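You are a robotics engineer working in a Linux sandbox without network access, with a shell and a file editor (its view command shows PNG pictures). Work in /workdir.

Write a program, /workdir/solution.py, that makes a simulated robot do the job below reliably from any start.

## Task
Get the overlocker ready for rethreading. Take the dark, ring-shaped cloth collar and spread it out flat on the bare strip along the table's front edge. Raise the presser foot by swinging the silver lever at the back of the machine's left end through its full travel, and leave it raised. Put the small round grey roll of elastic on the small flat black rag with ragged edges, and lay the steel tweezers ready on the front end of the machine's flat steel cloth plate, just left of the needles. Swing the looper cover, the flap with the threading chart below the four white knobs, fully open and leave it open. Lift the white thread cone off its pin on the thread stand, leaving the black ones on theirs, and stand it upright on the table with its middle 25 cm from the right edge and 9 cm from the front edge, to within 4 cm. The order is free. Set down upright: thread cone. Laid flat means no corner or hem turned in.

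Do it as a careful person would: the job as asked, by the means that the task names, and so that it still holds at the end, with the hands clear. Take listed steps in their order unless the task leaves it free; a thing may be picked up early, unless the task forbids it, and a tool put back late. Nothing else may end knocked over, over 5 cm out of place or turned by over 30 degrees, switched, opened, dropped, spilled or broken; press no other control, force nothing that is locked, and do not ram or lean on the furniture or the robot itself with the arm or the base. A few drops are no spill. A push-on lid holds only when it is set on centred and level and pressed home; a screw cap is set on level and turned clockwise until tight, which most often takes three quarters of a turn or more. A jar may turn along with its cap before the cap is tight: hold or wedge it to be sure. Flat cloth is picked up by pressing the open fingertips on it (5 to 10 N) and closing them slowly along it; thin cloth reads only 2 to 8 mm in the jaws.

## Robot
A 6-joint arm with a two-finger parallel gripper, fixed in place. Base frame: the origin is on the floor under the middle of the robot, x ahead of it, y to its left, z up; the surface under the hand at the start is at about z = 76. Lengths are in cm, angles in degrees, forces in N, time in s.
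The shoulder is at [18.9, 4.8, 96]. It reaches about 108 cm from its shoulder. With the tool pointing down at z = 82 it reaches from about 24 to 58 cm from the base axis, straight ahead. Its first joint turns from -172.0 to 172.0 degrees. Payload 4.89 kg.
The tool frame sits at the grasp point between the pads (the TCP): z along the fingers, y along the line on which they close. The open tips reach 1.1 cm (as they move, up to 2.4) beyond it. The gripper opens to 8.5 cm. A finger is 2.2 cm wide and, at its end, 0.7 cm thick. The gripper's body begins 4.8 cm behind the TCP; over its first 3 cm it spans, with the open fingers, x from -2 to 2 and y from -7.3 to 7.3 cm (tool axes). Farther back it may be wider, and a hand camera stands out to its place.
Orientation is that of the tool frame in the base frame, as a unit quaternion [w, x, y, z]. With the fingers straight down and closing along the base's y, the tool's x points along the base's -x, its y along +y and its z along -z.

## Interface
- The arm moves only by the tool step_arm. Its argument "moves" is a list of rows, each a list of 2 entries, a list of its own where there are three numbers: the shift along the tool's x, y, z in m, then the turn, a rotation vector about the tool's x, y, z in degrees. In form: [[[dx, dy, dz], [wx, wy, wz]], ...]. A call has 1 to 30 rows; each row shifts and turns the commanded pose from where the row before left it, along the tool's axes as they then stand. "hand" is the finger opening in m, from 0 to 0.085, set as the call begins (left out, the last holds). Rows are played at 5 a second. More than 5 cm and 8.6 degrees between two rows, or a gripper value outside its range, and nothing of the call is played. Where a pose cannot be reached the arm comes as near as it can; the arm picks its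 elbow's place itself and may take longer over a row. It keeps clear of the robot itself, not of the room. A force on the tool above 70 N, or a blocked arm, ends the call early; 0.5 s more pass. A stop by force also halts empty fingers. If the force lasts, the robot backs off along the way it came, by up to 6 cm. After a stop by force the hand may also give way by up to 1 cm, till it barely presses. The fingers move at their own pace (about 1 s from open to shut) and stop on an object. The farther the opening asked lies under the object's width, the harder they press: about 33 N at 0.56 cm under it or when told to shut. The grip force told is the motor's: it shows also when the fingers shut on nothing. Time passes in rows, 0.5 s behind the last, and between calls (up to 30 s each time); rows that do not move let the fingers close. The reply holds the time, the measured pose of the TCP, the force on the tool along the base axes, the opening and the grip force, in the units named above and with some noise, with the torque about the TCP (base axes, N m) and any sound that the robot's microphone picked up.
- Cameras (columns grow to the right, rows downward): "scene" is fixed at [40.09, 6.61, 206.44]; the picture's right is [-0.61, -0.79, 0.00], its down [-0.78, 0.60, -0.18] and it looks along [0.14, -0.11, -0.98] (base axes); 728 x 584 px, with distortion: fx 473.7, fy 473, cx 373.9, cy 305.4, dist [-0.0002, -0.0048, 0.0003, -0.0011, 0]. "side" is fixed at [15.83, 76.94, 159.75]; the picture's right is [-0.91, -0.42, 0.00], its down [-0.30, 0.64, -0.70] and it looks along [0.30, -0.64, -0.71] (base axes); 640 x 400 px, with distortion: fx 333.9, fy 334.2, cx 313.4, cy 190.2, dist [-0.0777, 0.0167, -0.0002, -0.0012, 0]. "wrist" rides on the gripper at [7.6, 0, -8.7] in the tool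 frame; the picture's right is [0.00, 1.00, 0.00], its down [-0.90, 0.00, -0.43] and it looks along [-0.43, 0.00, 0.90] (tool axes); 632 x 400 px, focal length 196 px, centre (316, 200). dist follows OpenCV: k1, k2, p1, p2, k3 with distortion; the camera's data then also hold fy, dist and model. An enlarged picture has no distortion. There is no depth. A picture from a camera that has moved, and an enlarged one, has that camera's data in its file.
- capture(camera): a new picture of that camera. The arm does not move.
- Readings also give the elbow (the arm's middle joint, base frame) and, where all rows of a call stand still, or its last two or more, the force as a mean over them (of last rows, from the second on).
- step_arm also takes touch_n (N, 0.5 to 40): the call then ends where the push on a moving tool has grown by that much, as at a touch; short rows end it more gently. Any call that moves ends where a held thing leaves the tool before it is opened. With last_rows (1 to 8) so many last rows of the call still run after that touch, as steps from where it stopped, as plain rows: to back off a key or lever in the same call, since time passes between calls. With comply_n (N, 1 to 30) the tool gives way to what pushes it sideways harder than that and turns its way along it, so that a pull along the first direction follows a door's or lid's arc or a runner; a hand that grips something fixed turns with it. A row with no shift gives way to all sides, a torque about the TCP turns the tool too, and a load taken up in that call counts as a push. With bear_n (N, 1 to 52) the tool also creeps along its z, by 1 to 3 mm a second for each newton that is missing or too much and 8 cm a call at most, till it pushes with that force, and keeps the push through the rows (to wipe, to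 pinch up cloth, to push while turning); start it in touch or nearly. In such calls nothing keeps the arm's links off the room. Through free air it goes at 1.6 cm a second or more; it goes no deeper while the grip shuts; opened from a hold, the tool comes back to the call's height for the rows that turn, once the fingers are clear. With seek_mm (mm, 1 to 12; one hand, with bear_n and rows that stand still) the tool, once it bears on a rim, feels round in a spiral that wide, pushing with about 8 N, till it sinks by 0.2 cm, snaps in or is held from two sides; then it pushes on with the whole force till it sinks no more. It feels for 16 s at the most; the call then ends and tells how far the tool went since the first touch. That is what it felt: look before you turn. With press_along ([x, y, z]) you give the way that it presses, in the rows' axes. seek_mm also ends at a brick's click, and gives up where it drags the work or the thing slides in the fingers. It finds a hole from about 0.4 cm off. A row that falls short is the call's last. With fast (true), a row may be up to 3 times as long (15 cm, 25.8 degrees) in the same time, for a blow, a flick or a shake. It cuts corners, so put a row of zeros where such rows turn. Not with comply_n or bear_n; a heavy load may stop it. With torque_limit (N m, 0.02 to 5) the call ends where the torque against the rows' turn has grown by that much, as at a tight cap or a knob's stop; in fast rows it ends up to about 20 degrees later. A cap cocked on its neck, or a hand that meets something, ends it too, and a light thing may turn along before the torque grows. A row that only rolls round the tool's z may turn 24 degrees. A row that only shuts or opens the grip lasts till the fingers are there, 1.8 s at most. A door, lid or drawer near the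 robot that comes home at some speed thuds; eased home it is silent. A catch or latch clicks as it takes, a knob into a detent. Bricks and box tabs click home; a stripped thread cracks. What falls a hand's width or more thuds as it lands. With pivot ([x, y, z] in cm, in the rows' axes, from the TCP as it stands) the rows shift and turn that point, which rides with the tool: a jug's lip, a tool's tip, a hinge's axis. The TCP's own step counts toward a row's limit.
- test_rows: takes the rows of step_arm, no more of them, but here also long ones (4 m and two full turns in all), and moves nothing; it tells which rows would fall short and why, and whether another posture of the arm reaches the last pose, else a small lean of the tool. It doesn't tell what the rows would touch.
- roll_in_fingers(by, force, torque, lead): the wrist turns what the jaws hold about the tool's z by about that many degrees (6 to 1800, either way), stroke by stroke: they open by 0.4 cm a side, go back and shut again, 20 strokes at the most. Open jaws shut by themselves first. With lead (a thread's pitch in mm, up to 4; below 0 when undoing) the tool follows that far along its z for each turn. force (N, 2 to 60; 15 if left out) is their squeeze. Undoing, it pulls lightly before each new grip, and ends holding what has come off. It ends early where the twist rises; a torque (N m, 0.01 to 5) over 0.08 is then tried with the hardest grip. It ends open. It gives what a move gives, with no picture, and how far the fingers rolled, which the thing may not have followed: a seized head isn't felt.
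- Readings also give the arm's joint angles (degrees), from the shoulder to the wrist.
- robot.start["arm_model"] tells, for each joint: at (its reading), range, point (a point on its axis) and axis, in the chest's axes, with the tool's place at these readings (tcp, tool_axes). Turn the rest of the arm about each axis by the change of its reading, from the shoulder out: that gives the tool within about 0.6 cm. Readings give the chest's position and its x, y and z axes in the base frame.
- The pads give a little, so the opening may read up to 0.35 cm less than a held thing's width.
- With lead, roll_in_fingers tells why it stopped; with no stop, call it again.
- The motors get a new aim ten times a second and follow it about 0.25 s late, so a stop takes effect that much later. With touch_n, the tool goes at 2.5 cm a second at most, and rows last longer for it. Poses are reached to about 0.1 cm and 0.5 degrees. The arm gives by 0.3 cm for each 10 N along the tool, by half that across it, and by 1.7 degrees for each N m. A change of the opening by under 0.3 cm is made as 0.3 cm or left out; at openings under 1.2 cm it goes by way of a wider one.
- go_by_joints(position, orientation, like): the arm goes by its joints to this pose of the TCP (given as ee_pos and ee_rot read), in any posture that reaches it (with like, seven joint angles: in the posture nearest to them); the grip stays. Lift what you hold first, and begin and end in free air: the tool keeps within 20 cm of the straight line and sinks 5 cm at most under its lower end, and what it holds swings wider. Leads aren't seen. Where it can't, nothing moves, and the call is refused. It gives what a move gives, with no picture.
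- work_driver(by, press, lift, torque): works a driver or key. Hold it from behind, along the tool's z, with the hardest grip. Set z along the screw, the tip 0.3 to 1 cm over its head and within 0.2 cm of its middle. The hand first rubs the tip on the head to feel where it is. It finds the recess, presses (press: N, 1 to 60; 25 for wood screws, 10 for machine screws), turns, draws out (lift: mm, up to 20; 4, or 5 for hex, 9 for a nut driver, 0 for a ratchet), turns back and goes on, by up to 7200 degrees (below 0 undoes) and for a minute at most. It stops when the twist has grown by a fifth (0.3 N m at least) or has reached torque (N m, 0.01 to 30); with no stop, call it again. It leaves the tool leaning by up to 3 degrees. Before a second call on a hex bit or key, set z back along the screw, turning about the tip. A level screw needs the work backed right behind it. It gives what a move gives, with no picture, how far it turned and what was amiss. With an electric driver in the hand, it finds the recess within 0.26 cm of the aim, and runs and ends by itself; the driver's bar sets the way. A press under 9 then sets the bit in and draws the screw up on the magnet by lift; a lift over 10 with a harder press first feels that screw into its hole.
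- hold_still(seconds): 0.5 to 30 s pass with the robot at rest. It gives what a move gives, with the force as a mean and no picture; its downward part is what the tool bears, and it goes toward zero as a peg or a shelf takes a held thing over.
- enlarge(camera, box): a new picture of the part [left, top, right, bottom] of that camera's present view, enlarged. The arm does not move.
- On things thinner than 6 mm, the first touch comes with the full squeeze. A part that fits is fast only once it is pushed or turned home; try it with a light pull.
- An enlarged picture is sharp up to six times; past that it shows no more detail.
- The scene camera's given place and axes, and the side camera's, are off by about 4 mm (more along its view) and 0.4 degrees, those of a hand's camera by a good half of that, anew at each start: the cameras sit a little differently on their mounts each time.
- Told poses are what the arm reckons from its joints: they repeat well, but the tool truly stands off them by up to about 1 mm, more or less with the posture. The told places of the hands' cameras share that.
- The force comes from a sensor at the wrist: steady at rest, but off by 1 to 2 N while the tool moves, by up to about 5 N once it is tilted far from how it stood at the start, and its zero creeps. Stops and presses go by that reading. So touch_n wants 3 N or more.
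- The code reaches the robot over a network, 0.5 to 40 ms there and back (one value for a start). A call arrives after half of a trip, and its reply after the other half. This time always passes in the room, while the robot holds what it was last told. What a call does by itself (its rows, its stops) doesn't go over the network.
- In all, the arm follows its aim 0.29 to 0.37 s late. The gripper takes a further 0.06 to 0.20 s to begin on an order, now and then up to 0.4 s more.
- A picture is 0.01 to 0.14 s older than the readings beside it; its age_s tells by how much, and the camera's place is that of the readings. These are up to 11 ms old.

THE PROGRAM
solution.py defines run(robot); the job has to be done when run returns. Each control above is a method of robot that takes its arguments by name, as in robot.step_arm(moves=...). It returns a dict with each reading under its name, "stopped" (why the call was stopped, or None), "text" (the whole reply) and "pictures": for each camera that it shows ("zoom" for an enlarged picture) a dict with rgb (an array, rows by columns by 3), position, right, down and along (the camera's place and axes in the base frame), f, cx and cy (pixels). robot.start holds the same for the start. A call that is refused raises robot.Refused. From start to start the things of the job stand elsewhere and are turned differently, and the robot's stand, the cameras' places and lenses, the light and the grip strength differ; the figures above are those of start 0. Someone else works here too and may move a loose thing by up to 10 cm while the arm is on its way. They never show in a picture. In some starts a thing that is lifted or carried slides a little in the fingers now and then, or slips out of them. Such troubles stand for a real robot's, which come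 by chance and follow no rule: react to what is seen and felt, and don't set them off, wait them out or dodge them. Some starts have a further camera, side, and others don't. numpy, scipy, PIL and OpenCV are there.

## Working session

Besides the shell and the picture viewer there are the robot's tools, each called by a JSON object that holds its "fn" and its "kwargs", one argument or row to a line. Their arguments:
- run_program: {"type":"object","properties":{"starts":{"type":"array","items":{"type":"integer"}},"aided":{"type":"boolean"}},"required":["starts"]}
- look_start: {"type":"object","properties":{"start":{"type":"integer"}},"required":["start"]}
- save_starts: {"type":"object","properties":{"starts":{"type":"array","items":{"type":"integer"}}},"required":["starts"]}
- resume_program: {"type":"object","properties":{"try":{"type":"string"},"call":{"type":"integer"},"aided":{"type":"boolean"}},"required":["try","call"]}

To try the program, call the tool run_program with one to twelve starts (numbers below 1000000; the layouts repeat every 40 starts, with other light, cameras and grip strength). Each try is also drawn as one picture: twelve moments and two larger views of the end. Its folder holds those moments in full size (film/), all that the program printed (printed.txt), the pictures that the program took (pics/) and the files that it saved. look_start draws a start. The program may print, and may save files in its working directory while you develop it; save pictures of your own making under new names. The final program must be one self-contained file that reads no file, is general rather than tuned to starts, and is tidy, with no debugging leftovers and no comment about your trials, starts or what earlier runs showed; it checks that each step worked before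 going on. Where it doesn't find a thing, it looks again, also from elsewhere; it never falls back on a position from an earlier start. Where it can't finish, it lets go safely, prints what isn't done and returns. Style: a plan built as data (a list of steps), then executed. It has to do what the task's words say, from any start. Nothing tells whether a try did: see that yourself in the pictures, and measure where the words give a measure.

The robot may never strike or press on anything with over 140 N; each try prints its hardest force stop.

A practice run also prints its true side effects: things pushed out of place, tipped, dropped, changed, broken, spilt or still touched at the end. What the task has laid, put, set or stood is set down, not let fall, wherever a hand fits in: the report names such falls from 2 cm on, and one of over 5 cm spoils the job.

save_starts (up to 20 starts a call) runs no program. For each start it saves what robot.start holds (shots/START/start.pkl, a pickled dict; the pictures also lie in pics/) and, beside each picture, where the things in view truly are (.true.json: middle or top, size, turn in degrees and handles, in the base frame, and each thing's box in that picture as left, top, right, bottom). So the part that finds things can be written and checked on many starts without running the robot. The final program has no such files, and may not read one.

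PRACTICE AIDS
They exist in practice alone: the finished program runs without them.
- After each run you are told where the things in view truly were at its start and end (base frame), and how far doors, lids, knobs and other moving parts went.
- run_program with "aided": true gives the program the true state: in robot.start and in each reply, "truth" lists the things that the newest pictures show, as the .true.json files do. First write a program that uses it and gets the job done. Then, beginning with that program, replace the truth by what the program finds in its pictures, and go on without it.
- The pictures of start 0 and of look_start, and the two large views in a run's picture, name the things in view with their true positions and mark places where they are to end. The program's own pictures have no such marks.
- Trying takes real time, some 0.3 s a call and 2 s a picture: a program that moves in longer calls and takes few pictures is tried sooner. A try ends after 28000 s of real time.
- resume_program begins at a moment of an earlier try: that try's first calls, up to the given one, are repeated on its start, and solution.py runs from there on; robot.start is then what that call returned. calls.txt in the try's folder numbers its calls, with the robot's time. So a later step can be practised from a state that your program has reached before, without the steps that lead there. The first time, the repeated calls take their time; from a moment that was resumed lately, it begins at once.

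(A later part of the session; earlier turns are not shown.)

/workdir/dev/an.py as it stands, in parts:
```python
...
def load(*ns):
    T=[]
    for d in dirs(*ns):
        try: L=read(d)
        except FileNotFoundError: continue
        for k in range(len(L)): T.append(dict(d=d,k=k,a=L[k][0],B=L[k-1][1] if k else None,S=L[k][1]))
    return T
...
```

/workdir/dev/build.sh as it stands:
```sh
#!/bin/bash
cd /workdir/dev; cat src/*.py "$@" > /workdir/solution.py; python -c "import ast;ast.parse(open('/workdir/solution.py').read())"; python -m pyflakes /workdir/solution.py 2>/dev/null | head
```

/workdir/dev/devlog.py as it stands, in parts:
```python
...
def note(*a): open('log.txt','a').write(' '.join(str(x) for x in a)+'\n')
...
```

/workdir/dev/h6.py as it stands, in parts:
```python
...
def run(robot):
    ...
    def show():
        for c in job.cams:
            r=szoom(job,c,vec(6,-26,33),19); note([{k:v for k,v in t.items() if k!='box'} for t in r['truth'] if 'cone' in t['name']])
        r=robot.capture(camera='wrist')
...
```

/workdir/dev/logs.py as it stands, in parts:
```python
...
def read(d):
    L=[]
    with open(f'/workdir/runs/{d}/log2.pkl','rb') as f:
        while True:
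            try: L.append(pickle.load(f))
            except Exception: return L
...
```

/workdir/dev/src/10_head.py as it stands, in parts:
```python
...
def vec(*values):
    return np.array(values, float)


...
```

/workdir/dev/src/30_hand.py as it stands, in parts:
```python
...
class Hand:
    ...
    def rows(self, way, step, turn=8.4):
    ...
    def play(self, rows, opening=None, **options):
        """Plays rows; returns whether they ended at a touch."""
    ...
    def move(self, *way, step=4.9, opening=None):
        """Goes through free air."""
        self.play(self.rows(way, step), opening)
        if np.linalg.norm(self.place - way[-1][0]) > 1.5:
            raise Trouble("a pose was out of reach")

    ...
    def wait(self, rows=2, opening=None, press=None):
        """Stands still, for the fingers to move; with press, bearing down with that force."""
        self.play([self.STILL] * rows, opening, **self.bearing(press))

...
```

```bash
cd /workdir; cat dev/k5.py; cat dev/kin.py; cat dev/k2.py | head -120
```

```text
from kin import *
import kin,pickle,collections
TR=pickle.load(open('/tmp/traj.pkl','rb'))
print(LAY)
W=collections.defaultdict(lambda:(99,))
others=[n for n in list(BOX)+list(CAP)+list(CYL) if n not in('lamp','neck','neck2')]
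for p,R,op,st in TR:
    st=[f for f in st if f not in ('run','carry_out','<genexpr>','attempt','<listcomp>','play','move','travel','<module>')]
    if p[0]<44: continue
    for l in LAY:
        q,b,h=check(l,p,R,op,others)
        if q is None or 'table' in b[1]: continue
        b=min(b,(h[0],'hand-'+h[1]))
        if b[0]<W[st[0],l][0]: W[st[0],l]=(b,np.round(p-[63.72,-24.7,76],1),st[1:3]) and (b[0],b[1],np.round(p-[63.72,-24.7,76],1),st[1:3])
for k,v in sorted(W.items()):
    if v[0]<4.5: print(k,v)
import numpy as np
from scipy.spatial.transform import Rotation as Rot
from common import *
from lib0 import frame, unit, DOWN
# UR5e in base frame; joints (j1,j2,j3,j4,j5,j6) degrees as in the readings (third entry dropped)
def rot(a,t):
    a=np.asarray(a,float); K=np.array([[0,-a[2],a[1]],[a[2],0,-a[0]],[-a[1],a[0],0]]); return np.eye(3)+np.sin(t)*K+(1-np.cos(t))*K@K
LIM=np.array([[-170,170],[-95,112],[2,164],[-66,273],[-170,170],[-175,175]],float)
def fk(q):
    q=np.radians(q); o=np.array([6,0,96.]); f=np.array([np.cos(q[0]),np.sin(q[0]),0]); l=np.array([-f[1],f[0],0]); up=np.array([0,0,1.])
    d=lambda a: f*np.sin(a)+up*np.cos(a)
    sh=o+13.8*l; e0=sh+42.5*d(q[1]); e=e0-13.1*l; w1=e+39.2*d(q[1]+q[2]); w2=w1+12.7*l
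    a=q[1]+q[2]-q[3]+np.pi/2; ax=d(a); wc=w2+10*ax
    z=l*np.cos(q[4])+d(a+np.pi/2)*np.sin(q[4])
    return dict(o=o,sh=sh,e0=e0,e=e,w1=w1,w2=w2,wc=wc,z=z,ax=ax,l=l,tcp=wc+24.2*z)
def ik(p,R,wrist=1):
    z=R[:,2]; wc=np.asarray(p,float)-24.2*z-[6,0,96]
    r=np.hypot(wc[0],wc[1])
    if r<13.5: return None
    q1=np.arctan2(wc[1],wc[0])-np.arcsin(13.4/r); f=np.array([np.cos(q1),np.sin(q1),0]); l=np.array([-f[1],f[0],0])
    q5=wrist*np.arccos(np.clip(z@l,-1,1)); ax=wrist*np.cross(z,l); 
    n=np.linalg.norm(ax)
    if n<1e-6: return None
    ax/=n
    w=wc-10*ax; u,v=w@f,w[2]; D=np.hypot(u,v)
    c=(D*D-42.5**2-39.2**2)/(2*42.5*39.2)
    if abs(c)>1: return None
    q3=np.arccos(c); q2=np.arctan2(u,v)-np.arctan2(39.2*np.sin(q3),42.5+39.2*c)
    a=np.arctan2(ax@f,ax[2]); q4=q2+q3-a+np.pi/2
    q4=(np.degrees(q4)+76.5)%360-76.5
    x0=-ax; q6=np.arctan2(np.cross(x0,R[:,0])@z,x0@R[:,0])
    return np.array([np.degrees(q1),np.degrees(q2),np.degrees(q3),q4,np.degrees(q5),np.degrees(q6)])
def seg(a,b,r,n=None):
    n=n or int(np.linalg.norm(b-a)/2)+2
    return np.c_[np.linspace(a,b,n),np.full(n,r)]
def arm_spheres(q):
    k=fk(q); l=k['l']
    return dict(upper=seg(k['sh'],k['e0'],5.6),elbow=seg(k['e0']+2*l,k['e'],6.2),fore=seg(k['e'],k['w1'],4.4),
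      w1=seg(k['w1']-2*l,k['w2'],4.6),w2=seg(k['w2']-2.5*k['ax'],k['wc'],4.6),w3=seg(k['wc']-2.5*k['z'],k['wc']+9*k['z'],4.6))
def hand_spheres(p,R,op=8.5):
    S=[]
    for z in (-13,-11): S.append([0,0,z,4.0])
    for y in (-2,0,2): S+= [[0,y,-8.5,3.0]]
    h=op/2
    for s in (-1,1):
        S+=[[0,s*(2.9+h*.55),-7,2.0],[0,s*(2.5+h*.65),-5,2.0],[0,s*(h+1.5),-3,1.5]]
    for y in (-3,0,3): S+=[[8.0,y,-10,1.9]]
    S+=[[5,0,-11.5,1.8]]
    S=np.array(S,float); S[:,:3]=S[:,:3]@R.T+p
    return S
BOX=dict(table=[22,120,-70,52,70,76],body=[68.7,82.5,-40,-14,76,99.3],head=[68.7,82.5,-14,-7.8,87.5,99.3],nub=[68,70,-9.5,-7.5,88,90.5],
  plate=[61.5,86,-14.5,0,76,82.5],knobs=[64,69,-31,-18.4,92.2,95.2],guide=[66,69,-34,-13,96.5,99],cover=[66.3,69,-30.6,-15.6,78,89.5],
  orange=[89,106,-24,-3,76,85],wheel=[71,79,-43.5,-40,83,91],lampbase=[74,80,-38,-30,99,101.5],lever=[82,84,-9,-1.8,94.3,95.7],foot=[65,80,-12.8,-10.5,82,84.5])
CAP=dict(lamp=([68.2,-15,108.6],[62.8,-10.5,108.6],2.4),neck=([69.2,-16,108.5],[75,-24,107],0.8),neck2=([75,-24,107],[77,-31,101],0.8),screw=([75.8,-11,99],[75.8,-11,102],0.8),
  rod=([72,-48.4,115],[84,-43.8,115],0.5),block=([84.6,-41.5,116],[84.6,-41.5,117],2),rod2=([85,-40,115],[91,-27,115],0.5),
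  cone=([78.2,-57.4,94],[78.2,-57.4,103],2.3),pin=([78.2,-57.4,94],[78.2,-57.4,106.8],0.3),
  cone2=([93,-56,94],[93,-56,104],2.3),pole=([98,-48,76],[98,-48,140],1.2))
CYL=dict(dish=(78.2,-57.4,6.3,90.5,92.3),dish2=(93,-56,6.3,90.5,92.3))
def clear(S,skip=()):
    P,r=S[:,:3],S[:,3]; best=(99,None)
    for n,b in BOX.items():
        if n in skip: continue
        d=np.linalg.norm(np.maximum(0,np.maximum(np.array(b[0::2])-P,P-np.array(b[1::2]))),axis=1)-r; best=min(best,(d.min(),n))
    for n,(a,b,rr) in CAP.items():
        if n in skip: continue
        a=np.array(a,float);b=np.array(b,float); t=np.clip((P-a)@(b-a)/((b-a)@(b-a)),0,1)
        d=np.linalg.norm(P-a-t[:,None]*(b-a),axis=1)-r-rr; best=min(best,(d.min(),n))
    for n,(x,y,rr,z0,z1) in CYL.items():
        if n in skip: continue
        d=np.hypot(np.maximum(0,np.hypot(P[:,0]-x,P[:,1]-y)-rr),np.maximum(0,np.maximum(z0-P[:,2],P[:,2]-z1)))-r; best=min(best,(d.min(),n))
    return best
LAY=sorted(set((round(float(table_pose(load(i)[1])[0]),4),*np.round(table_pose(load(i)[1])[1][:2],1).tolist()) for i in range(40)))
def check(lay,p,R,op=8.5,skip=(),wrist=1):
    a,tx,ty=lay; M=Rz(a); t=np.array([tx,ty,0]); q=ik(M@np.asarray(p,float)+t,M@R,wrist)
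    if q is None: return None,(-99,'reach'),None
    lim=np.min(np.minimum(q-LIM[:,0],LIM[:,1]-q))
    best=(99,'')
    for n,S in arm_spheres(q).items():
        S=S.copy(); S[:,:3]=(S[:,:3]-t)@M; d,o=clear(S,[s for s in skip if s!='table']); best=min(best,(round(float(d),1),n+'-'+o))
    d,o=clear(hand_spheres(np.asarray(p,float),R,op),skip)
    return q,best,(round(float(d),1),o)
def report(p,R,op=8.5,skip=(),verbose=False):
    out=[check(l,p,R,op,skip) for l in LAY]
    if verbose:
        for l,o in zip(LAY,out): print('   ',l,None if o[0] is None else np.round(o[0]),o[1])
    ok=[o for o in out if o[0] is not None]
    if not ok: return 'unreachable'
    Q=np.array([o[0] for o in ok])
    return 'miss %d arm %s hand %s j3 %.0f..%.0f j4 %.0f..%.0f j5 %.0f..%.0f j6 %.0f..%.0f'%(len(out)-len(ok),min(o[1] for o in ok),ok[0][2],Q[:,2].min(),Q[:,2].max(),Q[:,3].min(),Q[:,3].max(),Q[:,4].min(),Q[:,4].max(),Q[:,5].min(),Q[:,5].max())
def lean(az,tilt,xs=-1):
    """fingers point toward azimuth az, tilted from vertical; closing axis level; xs=-1: camera under/behind, +1: above/ahead"""
    a,t=np.radians(az),np.radians(tilt); h=np.array([np.cos(a),np.sin(a),0]); 
    return frame(h*np.sin(t)+np.array([0,0,-np.cos(t)]),xs*(h*np.cos(t)+np.array([0,0,np.sin(t)])))
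if __name__=='__main__':
    print(ik([31.81,-30.96,117.28],DOWN)); print(ik([50,-24,92],frame([1,0,-1],[-1,0,0])), '[-63.5, 4.8, 0.0, 143.2, 172.0, 50.9, -55.0]')
    print(fk(ik([50,-24,92],frame([1,0,-1],[-1,0,0])))['tcp']); print(LAY)
    print('collar')
    for az,t in [(0,0),(-45,15),(-45,25),(-45,35),(0,20),(0,30),(-90,20),(-90,30),(-20,25)]:
        print(az,t,report([66.5,-4,84.5],lean(az,t),3,('plate',)),'|',report([66.5,-4,94],lean(az,t),0,('plate',))[:40])
    print('tweezers')
    for az,t in [(0,0),(-45,25),(0,20),(0,30),(0,40),(-90,20),(-90,30),(-20,25)]:
        print(az,t,report([65,-6,85],lean(az,t),3,('plate',)),'|',report([65,-6,90],lean(az,t),0,('plate',))[:40])
    print('lever')
    for az,t in [(0,0),(-45,15),(-45,25),(-45,35),(0,20),(0,30),(-90,20),(-90,30),(-20,25)]:
        print(az,t,report([83,-3,99],lean(az,t),0,('lever',)),'|',report([83,-4,93],lean(az,t),0,('lever',))[:70])
    print('cover')
    for az,t in [(0,30),(0,45),(0,60),(0,75),(0,90)]:
      for xs in (-1,1):
        print(az,t,xs,report([64,-27,90],lean(az,t,xs),0,('cover',)),'|',report([55,-27,82],lean(az,t,xs),0,('cover',))[:70])
    print('cone')
    for az,t in [(0,0),(-30,30),(-30,45),(-30,60),(-30,75),(-30,90),(-45,60),(-45,75),(-45,90),(0,60),(0,90)]:
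        print(az,t,report([78.2,-57.4,101],lean(az,t),6,('cone','pin')),'|',report([78.2,-57.4,117],lean(az,t),5,('cone','pin'))[:70],'|',report([31,-45,85],lean(az,t),5)[:100])
from kin import *
G=np.array([78.2,-57.4,100.])
def path(lay,way,op=5,skip=('cone','pin')):
    m=(99,''); cl=(99,''); hc=(99,''); qs=[]
    for (p,a,t),(p2,a2,t2) in zip(way,way[1:]):
        for f in np.linspace(0,1,6):
            q,c,h=check(lay,np.array(p)*(1-f)+np.array(p2)*f,lean(a+(a2-a)*f,t+(t2-t)*f),op,skip)
            if q is None: return (-99,'reach'),cl,hc
            L=LIM.copy(); L[2]=[12,159]; L[3,1]=262; L[4]=[12,160]
            mm=np.minimum(q-L[:,0],L[:,1]-q); m=min(m,(round(float(mm.min())),'J%d'%(mm.argmin()+1))); cl=min(cl,c); hc=min(hc,h)
    return m,cl,hc
def pick(az,t):
    z=lean(az,t)[:,2]
    return [(G-z*12,az,t),(G,az,t),(G+[0,0,15.8],az,t),(G+[-2,-1.5,15.8],az,t),(G+[-4,-2.5,12],az,t),(G+[-7,-2.5,8],az-8,t),(G+[-12,-2,6.5],-55,t),(G+[-16,-6,4],-55,t)]
def place(az,t):
    g=np.array([31,-45,84.]); return [(G+[-16,-6,4],-55,t),([52,-58,92],(-55+az)/2,t),([42,-52,87],az,t),(g,az,t),(g-lean(az,t)[:,2]*6,az,t),(g-lean(az,t)[:,2]*6+[0,0,10],az,t)]
if __name__=='__main__':
  for lay in LAY:
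    a,tx,ty=lay; j=(np.array([6,0,0])-[tx,ty,0])@Rz(a); print('J1',np.round(j[:2]),'yaw',round(np.degrees(a)),'dist %.0f / %.0f'%(np.hypot(*(G-j)[:2]),np.hypot(31-j[0],-45-j[1])))
    for t in (45,55,65,73):
        ok=[(az,)+path(lay,pick(az,t)) for az in (-35,-25,-15)]
        s=' '.join('%d:%s/%.0f/%.0f'%(az,m[0],c[0],h[0]) for az,m,c,h in ok if m[0]>0)
        if not s: continue
        ok=[(az,)+path(lay,place(az,t)) for az in range(-120,121,20)]
        print('   t',t,'pick',s,'| place',' '.join('%d:%s'%(az,m[0]) for az,m,c,h in ok if m[0]>3 and c[0]>2))
```

```bash
cd /workdir; grep "part-used" runs/031*/log.txt | sed -n '1p;3p;5p;7p' | cut -c150-1400; ls runs/030_start20 runs/030_start20/film; grep -il thread runs/030_start20/* 2>/dev/null; python - <<'E'
import json,glob
f=sorted(glob.glob('/workdir/shots/0/**/*.true.json',recursive=True)+glob.glob('/workdir/shots/0/*.true.json'))
print(f)
for t in json.load(open(f[0])) if isinstance(json.load(open(f[0])),list) else json.load(open(f[0])).get('things',[]):
    if 'cone' in t['name'] or 'thread' in t['name']: print({k:v for k,v in t.items() if k!='box'})
E
```

```text
{'name': 'cone thread', 'centre': [69.8, -22.7, 110.5], 'corners': [[73.9, -17.8, 114.5], [73.9, -17.8, 114.5], [65.5, -25.3, 106.6], [67.7, -26.0, 108.6]], 'top_z': 114.5}, {'name': 'cone thread', 'centre': [85.8, -21.1, 108.9], 'corners': [[90.8, -26.9, 103.1], [80.7, -15.3, 114.6], [80.7, -15.3, 114.6], [90.8, -26.9, 103.1]], 'top_z': 114.6}, {'name': 'part-used thread cone', 'centre': [92.2, -28.4, 98.4], 'size': [4.0, 4.0, 12.8], 'yaw': -50.0, 'tilt': 0, 'foot_top_z': [92.0, 104.8]}]
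{'name': 'cone thread', 'centre': [68.4, -24.2, 109.8], 'corners': [[73.8, -17.8, 114.5], [73.8, -17.8, 114.5], [63.2, -27.6, 105.5], [65.5, -28.2, 107.5]], 'top_z': 114.5}, {'name': 'cone thread', 'centre': [85.8, -21.1, 108.9], 'corners': [[90.8, -26.9, 103.1], [80.7, -15.3, 114.6], [80.7, -15.3, 114.6], [90.8, -26.9, 103.1]], 'top_z': 114.6}, {'name': 'part-used thread cone', 'centre': [92.2, -28.4, 98.4], 'size': [4.0, 4.0, 12.8], 'yaw': -50.0, 'tilt': 0, 'foot_top_z': [92.0, 104.8]}]
{'name': 'cone thread', 'centre': [67.1, -25.7, 109.1], 'corners': [[73.8, -17.9, 114.5], [73.8, -17.9, 114.5], [61.4, -30.3, 105.7], [62.3, -30.6, 106.0]], 'top_z': 114.5}, {'name': 'cone thread', 'centre': [85.8, -21.1, 108.9], 'corners': [[90.8, -26.9, 103.1], [80.7, -15.3, 114.6], [80.7, -15.3, 114.6], [90.8, -26.9, 103.1]], 'top_z': 114.6}, {'name': 'part-used thread cone', 'centre': [92.2, -28.4, 98.4], 'size': [4.0, 4.0, 12.8], 'yaw': -50.0, 'tilt': 0, 'foot_top_z': [92.0, 104.8]}]
'name': 'cone thread', 'centre': [66.0, -26.6, 108.9], 'corners': [[73.8, -17.9, 114.5], [73.8, -17.9, 114.5], [58.9, -34.0, 104.8], [58.9, -34.0, 104.8]], 'top_z': 114.5}, {'name': 'cone thread', 'centre': [85.8, -21.1, 108.9], 'corners': [[90.8, -26.9, 103.1], [80.7, -15.3, 114.6], [80.7, -15.3, 114.6], [90.8, -26.9, 103.1]], 'top_z': 114.6}, {'name': 'part-used thread cone', 'centre': [92.2, -28.4, 98.4], 'size': [4.0, 4.0, 12.8], 'yaw': -50.0, 'tilt': 0, 'foot_top_z': [92.0, 104.8]}]
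runs/030_start20:
calls.txt
film
film.png
log.txt
pics
printed.txt
solution.py
views.pkl

runs/030_start20/film:
00_0s.png
01_222s.png
02_269s.png
03_315s.png
04_326s.png
05_340s.png
06_349s.png
07_361s.png
08_366s.png
09_376s.png
10_382s.png
11_389s.png
runs/030_start20/solution.py
['/workdir/shots/0/pics/000_scene.true.json', '/workdir/shots/0/pics/000_side.true.json', '/workdir/shots/0/pics/000_wrist.true.json']
{'name': 'part-used thread cone', 'centre': [78.2, -57.4, 98.4], 'size': [4.6, 4.6, 12.8], 'yaw': -30.0, 'tilt': 0, 'foot_top_z': [92.0, 104.8]}
{'name': 'machine thread', 'centre': [70.8, -38.5, 106.5], 'corners': [[73.7, -47.6, 114.5], [67.8, -29.3, 98.7], [67.8, -29.3, 98.7], [73.7, -47.6, 114.5]], 'top_z': 114.5}
```

View /workdir/runs/030_start20/film.png

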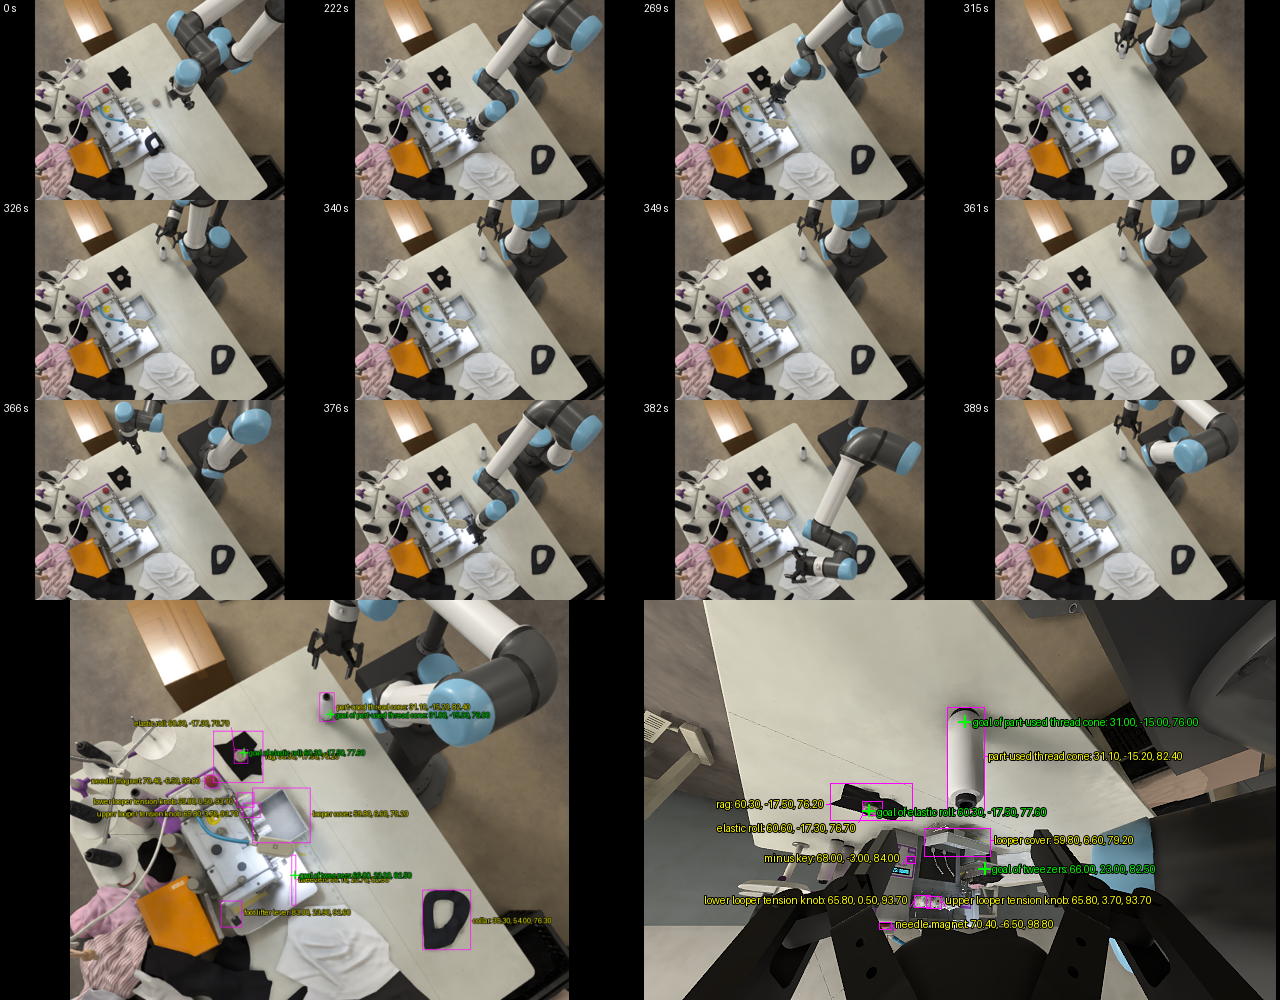

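```bash
cd /workdir; ls runs | wc -l; grep -h -o "stopped in row [0-9]*: [a-z ]*" -r runs --include=log.txt --include=printed.txt --include=calls.txt | sed 's/row [0-9]*/row/' | sort | uniq -c | sort -rn | head; grep -l -i -E "left the|slip|no longer" -r runs --include=log.txt --include=printed.txt --include=calls.txt | head -30; head -5 runs/030_start92/calls.txt; sed -n 536,556p runs/030_start92/calls.txt | cut -c1-200
```

```text
92
    167 stopped in row: the force on the tool changed by as much as was aske
     46 stopped in row: the force on the tool changed by as much as was ask
     20 stopped in row: the held thing left the tool
     16 stopped in row: the force on the tool passed its limit at 
     14 stopped in row: the force on the tool changed by as much as was asked
      7 stopped in row: the force on the tool changed by
      2 stopped in row: the force on the tool changed b
runs/025_start89/log.txt
runs/025_start87/log.txt
runs/026_start13/log.txt
runs/025_start110/log.txt
runs/010_start10/printed.txt
runs/026_start2/log.txt
runs/025_start114/log.txt
runs/025_start114/printed.txt
runs/025_start86/log.txt
runs/025_start86/printed.txt
runs/025_start115/log.txt
runs/026_start5/log.txt
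runs/027_start5/log.txt
1 2.1 s step_arm
2 5.7 s step_arm
3 5.7 s enlarge
4 8.5 s step_arm
5 8.5 s enlarge
536 544.9 s capture
537 549.0 s step_arm
538 549.0 s capture
539 551.2 s step_arm
540 551.2 s capture
541 558.1 s step_arm
542 558.1 s capture
543 558.1 s enlarge
544 560.3 s step_arm
545 560.3 s capture
546 561.9 s step_arm
547 561.9 s capture
548 565.0 s step_arm
549 565.0 s capture
550 568.8 s step_arm
551 568.9 s capture
552 570.5 s step_arm
553 570.5 s capture
554 571.5 s step_arm
555 571.5 s capture
556 578.1 s step_arm
```

```bash
cd /workdir; grep -H "cone_in_hand" runs/*/log.txt runs/*/printed.txt | cut -c1-170; ls runs | tr '\n' ' '
```

```text
runs/024_start49/log.txt:    cone_in_hand #19 (array([ 15.96, -32.73,  31.3 ]), array([-0.16,  0.  ,  0.99]))
runs/024_start49/log.txt:    cone_in_hand #20 (array([-31.28, -19.63,   5.71]), array([-0.07, -0.01,  1.  ]))
runs/024_start68/log.txt:    cone_in_hand #81 (array([ 16.09, -32.72,  31.17]), array([-0.18, -0.  ,  0.98]))
runs/024_start68/log.txt:    cone_in_hand #82 (array([-30.34, -18.8 ,   5.54]), array([-0.13, -0.06,  0.99]))
runs/024_start75/log.txt:    cone_in_hand #26 (array([ 15.78, -33.42,  31.16]), array([-0.14,  0.08,  0.99]))
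runs/024_start75/log.txt:    cone_in_hand #27 (array([-32.  , -20.53,   5.85]), array([-0.08, -0.01,  1.  ]))
runs/025_start110/log.txt:    cone_in_hand #21 (array([ 15.95, -32.87,  31.17]), array([-0.2 ,  0.  ,  0.98]))
runs/025_start110/log.txt:    cone_in_hand #22 (array([-32.05, -19.89,   5.88]), array([-0.06, -0.04,  1.  ]))
runs/025_start114/log.txt:    cone_in_hand #19 (array([ 14.44, -32.75,  31.74]), array([0., 0., 1.]))
runs/025_start114/log.txt:    cone_in_hand #24 (array([ 15.87, -32.82,  31.31]), array([-0.16,  0.03,  0.99]))
runs/025_start114/log.txt:    cone_in_hand #25 (array([-31.2 , -20.42,   5.69]), array([-0.07, -0.02,  1.  ]))
runs/025_start115/log.txt:    cone_in_hand #19 (array([ 16.6 , -34.05,  31.21]), array([-0.24,  0.15,  0.96]))
runs/025_start115/log.txt:    cone_in_hand #20 (array([-30.86, -18.95,   5.64]), array([-0.07, -0.01,  1.  ]))
runs/025_start83/log.txt:    cone_in_hand #19 (array([ 15.02, -32.6 ,  31.76]), array([-0.05,  0.  ,  1.  ]))
runs/025_start83/log.txt:    cone_in_hand #20 (array([-31.17, -20.36,   5.85]), array([-0.06, -0.01,  1.  ]))
runs/025_start86/log.txt:    cone_in_hand #21 (array([ 16.45, -32.58,  31.11]), array([-0.21, -0.  ,  0.98]))
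runs/025_start86/log.txt:    cone_in_hand #22 (array([-31.01, -18.86,   5.09]), array([-0.15, -0.03,  0.99]))
runs/025_start87/log.txt:    cone_in_hand #19 (array([ 16.19, -32.64,  31.1 ]), array([-0.2 , -0.  ,  0.98]))
runs/025_start87/log.txt:    cone_in_hand #20 (array([-30.77, -19.21,   5.33]), array([-0.13, -0.06,  0.99]))
runs/025_start89/log.txt:    cone_in_hand #19 (array([ 15.42, -32.76,  31.4 ]), array([-0.11, -0.  ,  0.99]))
runs/025_start89/log.txt:    cone_in_hand #20 (array([-32.94, -19.51,   5.35]), array([-0.07, -0.01,  1.  ]))
runs/025_start92/log.txt:    cone_in_hand #19 (array([ 15.69, -32.6 ,  31.46]), array([-0.13, -0.  ,  0.99]))
runs/025_start92/log.txt:    cone_in_hand #20 (array([-31.57, -18.08,   5.21]), array([-0.16, -0.13,  0.98]))
runs/030_start20/log.txt:    cone_in_hand #27 (array([ 15.  , -32.67,  31.67]), array([-0.09,  0.  ,  1.  ]))
runs/030_start20/log.txt:    cone_in_hand #28 (array([-30.38, -18.62,   5.49]), array([-0.11, -0.09,  0.99]))
runs/030_start92/log.txt:    cone_in_hand #38 (array([ 12.84, -32.3 ,  29.16]), array([ 0.14, -0.  ,  0.99]))
003_start0 004_start0 005_start0 006_start10 006_start13 006_start16 006_start8 007_start13 008_start13 009_start13 009_start16 010_start10 011_start0 012_start0 013_start0 014_start0 015_start9 016_start10 016_start13 016_start16 016_start8 017_start8 018_start10 018_start13 018_start16 018_start18 018_start23 018_start25 018_start26 018_start27 018_start28 018_start29 018_start33 018_start8 019_start10 019_start13 019_start26 019_start27 019_start28 019_start8 020_start10 020_start13 020_start27 020_start28 020_start29 020_start8 021_start12 021_start27 021_start28 021_start3 021_start35 021_start9 022_start9 023_start49 023_start68 023_start75 024_start49 024_start68 024_start75 025_start110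 025_start114 025_start115 025_start83 025_start86 025_start87 025_start89 025_start92 026_start0 026_start1 026_start10 026_start13 026_start16 026_start18 026_start2 026_start23 026_start5 026_start8 027_start0 027_start1 027_start10 027_start13 027_start16 027_start18 027_start2 027_start23 027_start5 027_start8 028_start2 029_start1 030_start20 030_start92 031_start92 
```

```bash
cd /workdir; grep -H "held thing left" runs/*/log.txt runs/*/printed.txt | cut -c1-210; echo; sed -n '/STEP stand the white/,$p' runs/025_start114/log.txt | cut -c1-200 | head -50; grep -H "'touch_n': 30" runs/*/log.txt | cut -c1-190
```

```text
runs/025_start110/log.txt:<run_path>.Trouble: stopped in row 6: the held thing left the tool; the commanded pose is now the measured one
runs/025_start114/log.txt:      play 11 None  [  8.37 -35.11  33.88] F [2.6, 2.5, 3.5] op 2.92 t 181.7 stopped in row 6: the held thing left the tool; the commanded pose is 
runs/025_start114/log.txt:<run_path>.Trouble: stopped in row 7: the held thing left the tool; the commanded pose is now the measured one
runs/025_start114/log.txt:<run_path>.Trouble: stopped in row 5: the held thing left the tool; the commanded pose is now the measured one
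runs/025_start115/log.txt:<run_path>.Trouble: stopped in row 8: the held thing left the tool; the commanded pose is now the measured one
runs/025_start86/log.txt:      play 3 None  [-7.65  2.05  6.55] F [0.3, -0.4, -0.3] op 0.0 t 80.5 stopped in row 3: the held thing left the tool; the commanded pose is 
runs/025_start86/log.txt:<run_path>.Trouble: stopped in row 6: the held thing left the tool; the commanded pose is now the measured one
runs/025_start87/log.txt:<run_path>.Trouble: stopped in row 5: the held thing left the tool; the commanded pose is now the measured one
runs/025_start87/log.txt:<run_path>.Trouble: stopped in row 9: the held thing left the tool; the commanded pose is now the measured one
runs/025_start87/log.txt:<run_path>.Trouble: stopped in row 7: the held thing left the tool; the commanded pose is now the measured one
runs/025_start87/log.txt:<run_path>.Trouble: stopped in row 3: the held thing left the tool; the commanded pose is now the measured one
runs/025_start89/log.txt:<run_path>.Trouble: stopped in row 8: the held thing left the tool; the commanded pose is now the measured one
runs/026_start13/log.txt:<run_path>.Trouble: stopped in row 10: the held thing left the tool; the commanded pose is now the measured one
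runs/026_start13/log.txt:<run_path>.Trouble: stopped in row 7: the held thing left the tool; the commanded pose is now the measured one
runs/026_start2/log.txt:<run_path>.Trouble: stopped in row 12: the held thing left the tool; the commanded pose is now the measured one
runs/026_start5/log.txt:<run_path>.Trouble: stopped in row 8: the held thing left the tool; the commanded pose is now the measured one
runs/027_start5/log.txt:<run_path>.Trouble: stopped in row 5: the held thing left the tool; the commanded pose is now the measured one
runs/010_start10/printed.txt:mv [ 55.7 -26.8  86.9] -> [ 55.59 -27.11  87.32] F [0.9, -0.7, 1.0] op 2.04 t 122.0 stopped in row 5: the held thing left the tool; th
runs/025_start114/printed.txt:stand the white cone on the table: Trouble('stopped in row 6: the held thing left the tool; the commanded pose is now the measured one')
runs/025_start86/printed.txt:lay the tweezers on the cloth plate: Trouble('stopped in row 3: the held thing left the tool; the commanded pose is now the measured one')

STEP stand the white cone on the table
      play 5 None  [-14.04 -18.11  29.91] F [0.8, 0.4, 1.2] op 0.0 t 156.8 
      play 3 None  [ -6.08 -26.65  34.7 ] F [1.1, 0.6, 1.9] op 0.0 t 158.1 
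      play 4 None  [ -0.68 -17.22  34.74] F [1.7, -0.5, 1.3] op 0.0 t 159.7 
    find_cone #18 [ 14.53 -32.7   16.  ]
      play 6 8  [  6.25 -32.77  27.57] F [0.8, 1.2, 2.4] op 8.05 t 163.0 
      play 9 None {'touch_n': 5} [ 14.2  -32.69  24.14] F [0.3, 0.3, 2.4] op 8.05 t 168.0 
      play 4 3  [ 14.2  -32.68  24.15] F [0.2, 0.7, 2.2] op 3.85 t 170.2 
      play 11 None {'touch_n': 12} [ 14.17 -32.75  39.86] F [0.0, 0.8, 1.4] op 3.35 t 177.1 
    cone_in_hand #19 (array([ 14.44, -32.75,  31.74]), array([0., 0., 1.]))
      play 5 None {'touch_n': 6} [ 12.24 -34.06  39.92] F [1.3, 4.4, 1.3] op 3.27 t 179.5 
      play 11 None  [  8.37 -35.11  33.88] F [2.6, 2.5, 3.5] op 2.92 t 181.7 stopped in row 6: the held thing left the tool; the commanded pose is 
      play 2 None  [  8.37 -35.1   33.89] F [2.6, 2.6, 3.6] op 2.92 t 182.7 
      play 33 None {'touch_n': 4.0} [  8.53 -34.95  32.02] F [3.8, 4.4, 4.3] op 2.95 t 184.5 stopped in row 4: the force on the tool changed by as much as was aske
      play 3 5.45  [  8.6  -34.93  32.01] F [3.4, 0.5, 2.3] op 5.45 t 186.6 
      play 8 None {'touch_n': 15} [  2.12 -33.33  36.59] F [1.8, 1.0, 1.8] op 5.45 t 190.5 
      play 5 None  [-14.   -18.04  30.  ] F [2.0, -0.4, 2.2] op 5.45 t 192.2 
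STEP stand the white cone on the table
      play 6 None  [-38.07 -22.7   19.13] F [-0.1, 0.7, 1.4] op 5.45 t 194.1 
    find_cone #20 None
      play 3 None  [-38.32 -20.45  18.88] F [1.5, 0.8, 1.0] op 5.45 t 195.4 
    find_cone #21 None
      play 6 None  [-13.86 -17.91  29.96] F [1.0, 0.4, 2.3] op 5.45 t 197.3 
      play 3 None  [ -6.08 -26.65  34.77] F [0.6, 0.5, 2.0] op 5.45 t 198.6 
      play 4 None  [ -0.61 -17.36  34.8 ] F [2.3, -0.7, 1.0] op 5.45 t 200.0 
    find_cone #23 [ 14.5  -32.44  16.02]
      play 5 8  [  6.29 -30.87  27.52] F [1.3, 0.6, 2.9] op 8.05 t 203.1 
      play 9 None {'touch_n': 5} [ 14.27 -32.32  24.15] F [1.1, 0.1, 2.6] op 8.05 t 207.2 
      play 4 3  [ 14.21 -32.46  24.17] F [1.3, 1.5, 2.2] op 3.95 t 210.3 
      play 11 None {'touch_n': 12} [ 14.21 -32.49  39.9 ] F [0.9, 0.5, 1.9] op 3.95 t 217.2 
    cone_in_hand #24 (array([ 15.87, -32.82,  31.31]), array([-0.16,  0.03,  0.99]))
      play 2 None {'touch_n': 12} [ 14.23 -32.52  40.53] F [0.7, 0.5, 1.6] op 3.95 t 218.9 
      play 5 None {'touch_n': 6} [ 12.12 -33.94  40.5 ] F [1.0, 0.4, 1.6] op 3.95 t 220.5 
      play 11 None  [  3.17 -33.95  31.13] F [2.9, -0.7, -0.1] op 3.95 t 223.4 
      play 22 None {'touch_n': 30} [ -3.65 -41.47  26.86] F [2.3, -0.7, 0.6] op 3.95 t 228.4 
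      play 5 None  [-11.96 -32.99  18.11] F [2.0, -0.5, 1.9] op 3.95 t 230.0 
      play 9 None  [-32.01 -20.68  14.04] F [-0.8, 1.3, 0.8] op 3.92 t 232.4 
    cone_in_hand #25 (array([-31.2 , -20.42,   5.69]), array([-0.07, -0.02,  1.  ]))
      play 2 None  [-32.82 -20.97  10.36] F [-0.8, 0.2, 1.7] op 3.92 t 234.0 
      play 13 None {'touch_n': 3} [-32.78 -20.96   8.24] F [-0.4, 0.7, 2.9] op 3.92 t 236.1 stopped in row 8: the force on the tool changed by as much as was aske
      play 3 7.5  [-32.79 -20.96   8.24] F [-0.6, 0.8, 3.2] op 7.47 t 237.9 
      play 8 None  [-38.52 -22.82  18.24] F [-0.8, 1.2, 2.2] op 7.47 t 240.2 
      play 5 None  [-37.99 -22.66  18.91] F [0.0, 0.8, 1.1] op 7.47 t 241.8 
    find_cone #26 [-32.67 -20.91  -0.21]
CHECK stand the white cone on the table True
      play 8 None  [ -4.96 -22.49  28.49] F [-0.5, -0.3, 0.5] op 7.47 t 244.3 
    find_rag #27 [ -3.2  -22.47   0.  ]
    find_roll #27 [ -3.4  -22.61   0.2 ]
CHECK put the roll of elastic on the rag True
      play 15 None  [-24.33  46.18  25.57] F [0.5, 0.0, 0.3] op 7.47 t 248.9 
runs/024_start49/log.txt:      play 22 None {'touch_n': 30} [ -3.62 -41.81  26.58] F [-1.0, 0.5, 3.1] op 3.85 t 185.6 
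runs/024_start68/log.txt:      play 22 None {'touch_n': 30} [ -3.61 -41.81  26.67] F [0.0, -3.6, -0.1] op 3.84 t 919.1 
runs/024_start75/log.txt:      play 22 None {'touch_n': 30} [ -3.55 -41.53  26.98] F [0.2, 0.8, -2.2] op 3.96 t 328.8 
runs/025_start110/log.txt:      play 22 None {'touch_n': 30} [ -3.82 -41.88  26.73] F [1.9, -1.2, 0.5] op 3.84 t 206.5 
runs/025_start114/log.txt:      play 22 None {'touch_n': 30} [ -3.65 -41.47  26.86] F [2.3, -0.7, 0.6] op 3.95 t 228.4 
runs/025_start115/log.txt:      play 22 None {'touch_n': 30} [ -3.72 -41.55  27.06] F [1.0, -1.9, -3.8] op 3.96 t 195.6 
runs/025_start83/log.txt:      play 22 None {'touch_n': 30} [ -3.5  -41.69  26.78] F [2.1, 1.4, 1.5] op 3.85 t 189.3 
runs/025_start86/log.txt:      play 22 None {'touch_n': 30} [ -3.48 -41.66  26.91] F [3.0, -2.2, -1.6] op 3.77 t 209.4 
runs/025_start87/log.txt:      play 22 None {'touch_n': 30} [ -3.6  -41.68  26.95] F [1.3, -0.7, -0.7] op 3.8 t 191.0 
runs/025_start89/log.txt:      play 22 None {'touch_n': 30} [ -3.55 -41.74  26.89] F [2.9, 3.1, -3.1] op 3.8 t 185.7 
runs/025_start92/log.txt:      play 22 None {'touch_n': 30} [ -3.59 -41.52  26.93] F [-1.1, 1.3, -2.4] op 3.81 t 181.4 
runs/030_start20/log.txt:      play 22 None {'touch_n': 30} [ -3.7  -41.66  26.61] F [0.6, -0.9, -3.8] op 3.84 t 310.4 
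runs/030_start92/log.txt:      play 22 None {'touch_n': 30} [ -0.36 -36.95  29.83] F [16.3, 23.3, 12.4] op 3.74 t 568.8 stopped in row 17: the force on the tool changed by as much as was ask
```

```bash
cd /workdir/runs/031_start92/pics; python - <<'E'
from PIL import Image
ims=[Image.open(f'{n}.png') for n in ('598_zoom','599_zoom','600_wrist','620_zoom','621_zoom','622_wrist')]
W=Image.new('RGB',(1500,760))
for i,im in enumerate(ims):
    im=im.resize((500,int(500*im.height/im.width))); W.paste(im,((i%3)*500,(i//3)*380))
W.save('/workdir/dev/m.png')
E
```

```text
(no output)
```

View /workdir/dev/m.png

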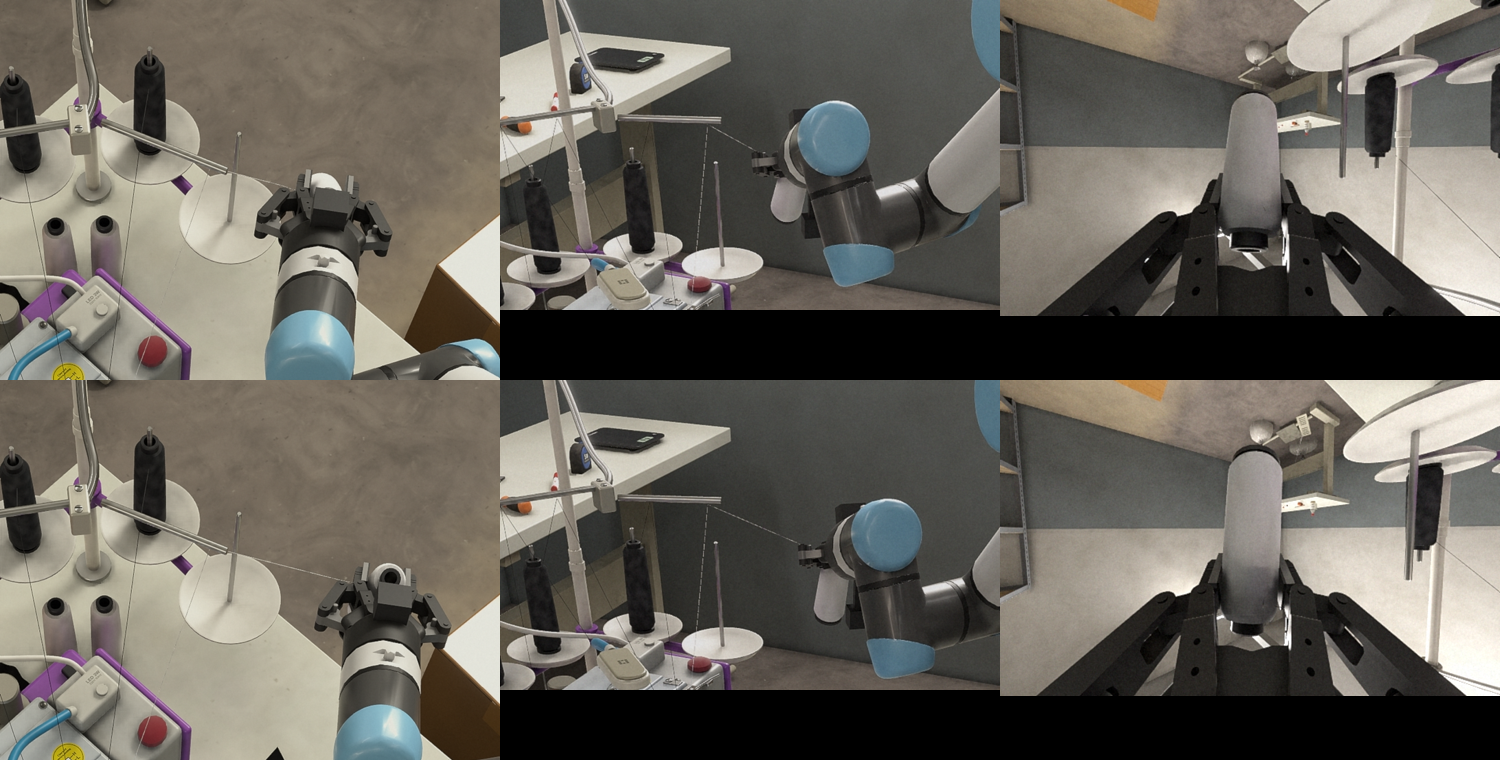

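```bash
cd /workdir/dev; python - <<'E'
s=open('h6.py').read()
i=s.index("    show()\n    for k")
s=s[:i]+'''    ax=hand.axes
    hand.move((vec(5,-30.5,29),ax),step=1); hand.wait(3); show()
    for k in range(1,15):
        hand.play(hand.rows([(hand.place-vec(0.45,0.35,0.82),hand.axes)],0.5)); hand.wait(3); note(k,hand.reading['force'],hand.reading['moment'])
        if k in (6,14) : show()
        if np.linalg.norm(hand.reading['force'])>45: show(); break
'''
s=s.replace("note([{k:v for k,v in t.items() if k!='box'} for t in r['truth'] if 'cone' in t['name']])","note([{k:v for k,v in t.items() if k in('centre','corners','tilt')} for t in r['truth'] if 'cone' in t['name'] and t['centre'][0]<80])")
open('h7.py','w').write(s)
E
./build.sh devlog.py h7.py
```

```text
(no output)
```

{"fn": "resume_program", "kwargs": {
  "try": "030_start92",
  "call": 548,
  "aided": true
}}

```text
start 92: the program ran to its end; ended at 598 s after 41 calls; force stops 0; side effects: cone is still touched; picture: runs/032_start92/film.png
truly, at the start (base frame, cm): collar middle [63.3, 28.1, 80.2], its own corners [[61.8, 30.7, 76.1], [60.1, 23.6, 77.1], [66.8, 23.4, 82.6], [68.8, 32.5, 76.3]], 67% lying open; sewing table front top [35.5, 21.0, 76.0], turned -90.0 degrees; foot lifter lever middle [83.0, 24.8, 95.0], turned to -0.0 degrees (shut 0.0, open 40.0); elastic roll middle [51.7, 5.2, 76.6], turned 167.0 degrees; rag middle [60.3, -17.3, 76.2], its own corners [[58.2, -8.6, 76.1], [55.4, -23.9, 76.2], [66.0, -24.8, 76.1], [64.4, -10.1, 76.1]], 100% lying open; tweezers middle [57.2, 2.6, 76.4], turned -82.0 degrees; cloth plate top [66.0, 23.0, 82.5], turned -90.0 degrees; looper cover middle [66.7, 6.7, 84.5], turned to -0.0 degrees (shut 0.0, open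 80.0); part-used thread cone middle [78.2, -27.4, 98.4], turned -30.0 degrees; machine thread middle [70.8, -8.5, 106.5]; machine thread middle [74.2, -5.7, 106.5]; needle magnet middle [70.4, -6.5, 98.8], turned -70.0 degrees; machine thread middle [78.0, 0.3, 107.5]; lamp button middle [76.7, -5.3, 100.9], slid to -0.0 (shut 0.0, open 0.2); lamp neck middle [74.7, 6.8, 105.2], turned to 0.0 degrees (shut -25.0, open 70.0); lower looper tension knob middle [65.8, 0.5, 93.7], turned to 0.0 degrees (shut -120.0, open 120.0)
truly, at the end (base frame, cm): collar middle [32.9, 56.8, 76.3], its own corners [[36.4, 50.4, 76.1], [25.2, 53.4, 76.9], [30.2, 63.6, 76.3], [43.5, 56.1, 76.7]], 100% lying open; sewing table front top [35.5, 21.0, 76.0], turned -90.0 degrees; foot lifter lever middle [83.0, 23.9, 92.6], turned to 40.0 degrees (shut 0.0, open 40.0); elastic roll middle [60.4, -17.0, 76.7], turned 168.0 degrees; rag middle [60.2, -17.5, 76.1], its own corners [[58.2, -8.8, 76.1], [55.3, -24.1, 76.1], [65.9, -25.1, 76.1], [64.4, -10.3, 76.1]], 100% lying open; tweezers middle [66.4, 23.4, 82.9], turned -123.0 degrees; cloth plate top [66.0, 23.0, 82.5], turned -90.0 degrees; looper cover middle [59.8, 6.7, 79.2], turned to 80.0 degrees (shut 0.0, open 80.0); part-used thread cone middle [62.4, -30.6, 90.3], turned -33.0 degrees; cone thread middle [73.8, -17.8, 107.4]; plus key middle [68.0, -7.4, 84.0], slid to -0.0 (shut 0.0, open 0.2); needle magnet middle [70.4, -6.5, 98.8], turned -70.0 degrees; machine thread middle [70.8, -8.5, 106.5]; cone thread middle [85.8, -21.1, 108.9]; lamp button middle [76.7, -5.3, 100.9], slid to -0.0 (shut 0.0, open 0.2); part-used thread cone middle [92.2, -28.4, 98.4], turned -50.0 degrees
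truly, parts that move: foot lifter lever turns from 0 (shut) to 40 (open) degrees: -0 at the start, -0 to 40 on the way, 40 at the end; looper cover turns from 0 (shut) to 80 (open) degrees: -0 at the start, -0 to 80 on the way, 80 at the end; lamp button slides from 0 (shut) to 2 (open) mm: -0 at the start, -0 to -0 on the way, -0 at the end; lamp neck turns from -25 (shut) to 70 (open) degrees: 0 at the start, 0 to 0 on the way, 0 at the end; lower looper tension knob turns from -120 (shut) to 120 (open) degrees: 0 at the start, 0 to 0 on the way, 0 at the end; plus key slides from 0 (shut) to 2 (open) mm: -0 at the start, -0 to -0 on the way, -0 at the end
```

```bash
cd /workdir; cat runs/032*/log.txt | grep -v "play 3" | cut -c1-260 | uniq
```

```text
      play 5 None  [  4.96 -30.68  28.92] F [-0.6, 2.3, 0.3] op 3.64 t 566.6 
[{'centre': [69.6, -26.6, 101.8], 'tilt': 40}, {'centre': [71.1, -20.9, 108.9], 'corners': [[73.9, -17.8, 114.5], [73.9, -17.8, 114.5], [67.5, -22.5, 104.2], [69.7, -23.2, 106.3]]}]
      play 2 None  [  4.56 -31.    28.32] F [1.3, 4.0, 4.0] op 3.64 t 568.8 
1 [1.5, 4.0, 3.8] [-0.08, -0.23, 0.0]
      play 2 None  [  4.12 -31.47  27.33] F [0.7, 2.4, 0.0] op 3.64 t 571.0 
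2 [0.5, 2.4, -0.1] [-0.24, -0.15, -0.02]
      play 2 None  [  3.71 -31.74  26.58] F [1.5, 3.2, 1.7] op 3.64 t 573.1 
3 [1.3, 3.4, 1.8] [-0.18, -0.11, -0.01]
      play 2 None  [  3.21 -32.12  25.69] F [0.9, 3.6, 2.0] op 3.6 t 575.3 
4 [1.0, 3.6, 1.9] [-0.23, -0.16, 0.03]
      play 2 None  [  2.8  -32.42  24.94] F [2.5, 4.6, 3.3] op 3.6 t 577.5 
5 [2.4, 4.5, 3.3] [-0.2, -0.07, -0.06]
      play 2 None  [  2.32 -32.76  24.19] F [3.7, 5.9, 5.5] op 3.6 t 579.6 
6 [3.5, 5.7, 5.4] [-0.19, -0.07, -0.07]
[{'centre': [66.1, -27.6, 97.0], 'tilt': 3}, {'centre': [69.8, -21.7, 108.3], 'corners': [[73.8, -17.8, 114.5], [73.8, -17.8, 114.5], [65.8, -25.6, 102.0], [65.8, -25.6, 102.0]]}]
      play 2 None  [  1.89 -33.15  23.38] F [3.9, 6.0, 5.5] op 3.6 t 581.9 
7 [3.8, 5.5, 5.4] [-0.18, -0.04, -0.09]
      play 2 None  [  1.46 -33.47  22.62] F [3.7, 5.5, 5.7] op 3.6 t 584.0 
8 [3.8, 5.3, 5.4] [-0.18, -0.05, -0.08]
      play 2 None  [  1.01 -33.85  21.75] F [3.8, 5.5, 5.5] op 3.6 t 586.2 
9 [4.0, 5.4, 5.5] [-0.2, -0.03, -0.13]
      play 2 None  [  0.38 -34.36  20.68] F [-1.1, 1.1, -2.2] op 3.6 t 588.5 
10 [-0.9, 1.0, -2.3] [-0.27, -0.17, -0.01]
      play 2 None  [  0.   -34.73  19.93] F [-1.6, 1.2, -1.8] op 3.6 t 590.7 
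11 [-1.2, 1.3, -1.9] [-0.25, -0.15, 0.01]
      play 2 None  [ -0.47 -35.04  19.09] F [-1.5, 0.8, -1.8] op 3.6 t 592.8 
12 [-1.4, 0.9, -1.8] [-0.2, -0.14, 0.05]
      play 2 None  [ -0.98 -35.39  18.28] F [-0.9, 1.2, -1.9] op 3.6 t 595.0 
13 [-1.0, 1.0, -2.0] [-0.23, -0.15, 0.0]
      play 2 None  [ -1.41 -35.79  17.45] F [-1.2, 0.6, -2.4] op 3.6 t 597.2 
14 [-1.2, 0.9, -2.2] [-0.24, -0.17, 0.02]
[{'centre': [62.4, -30.6, 90.3], 'tilt': 3}, {'centre': [73.8, -17.8, 107.4], 'corners': [[73.9, -17.8, 103.9], [73.8, -17.7, 100.4], [73.8, -17.7, 100.4], [73.8, -17.8, 102.7]]}]
```

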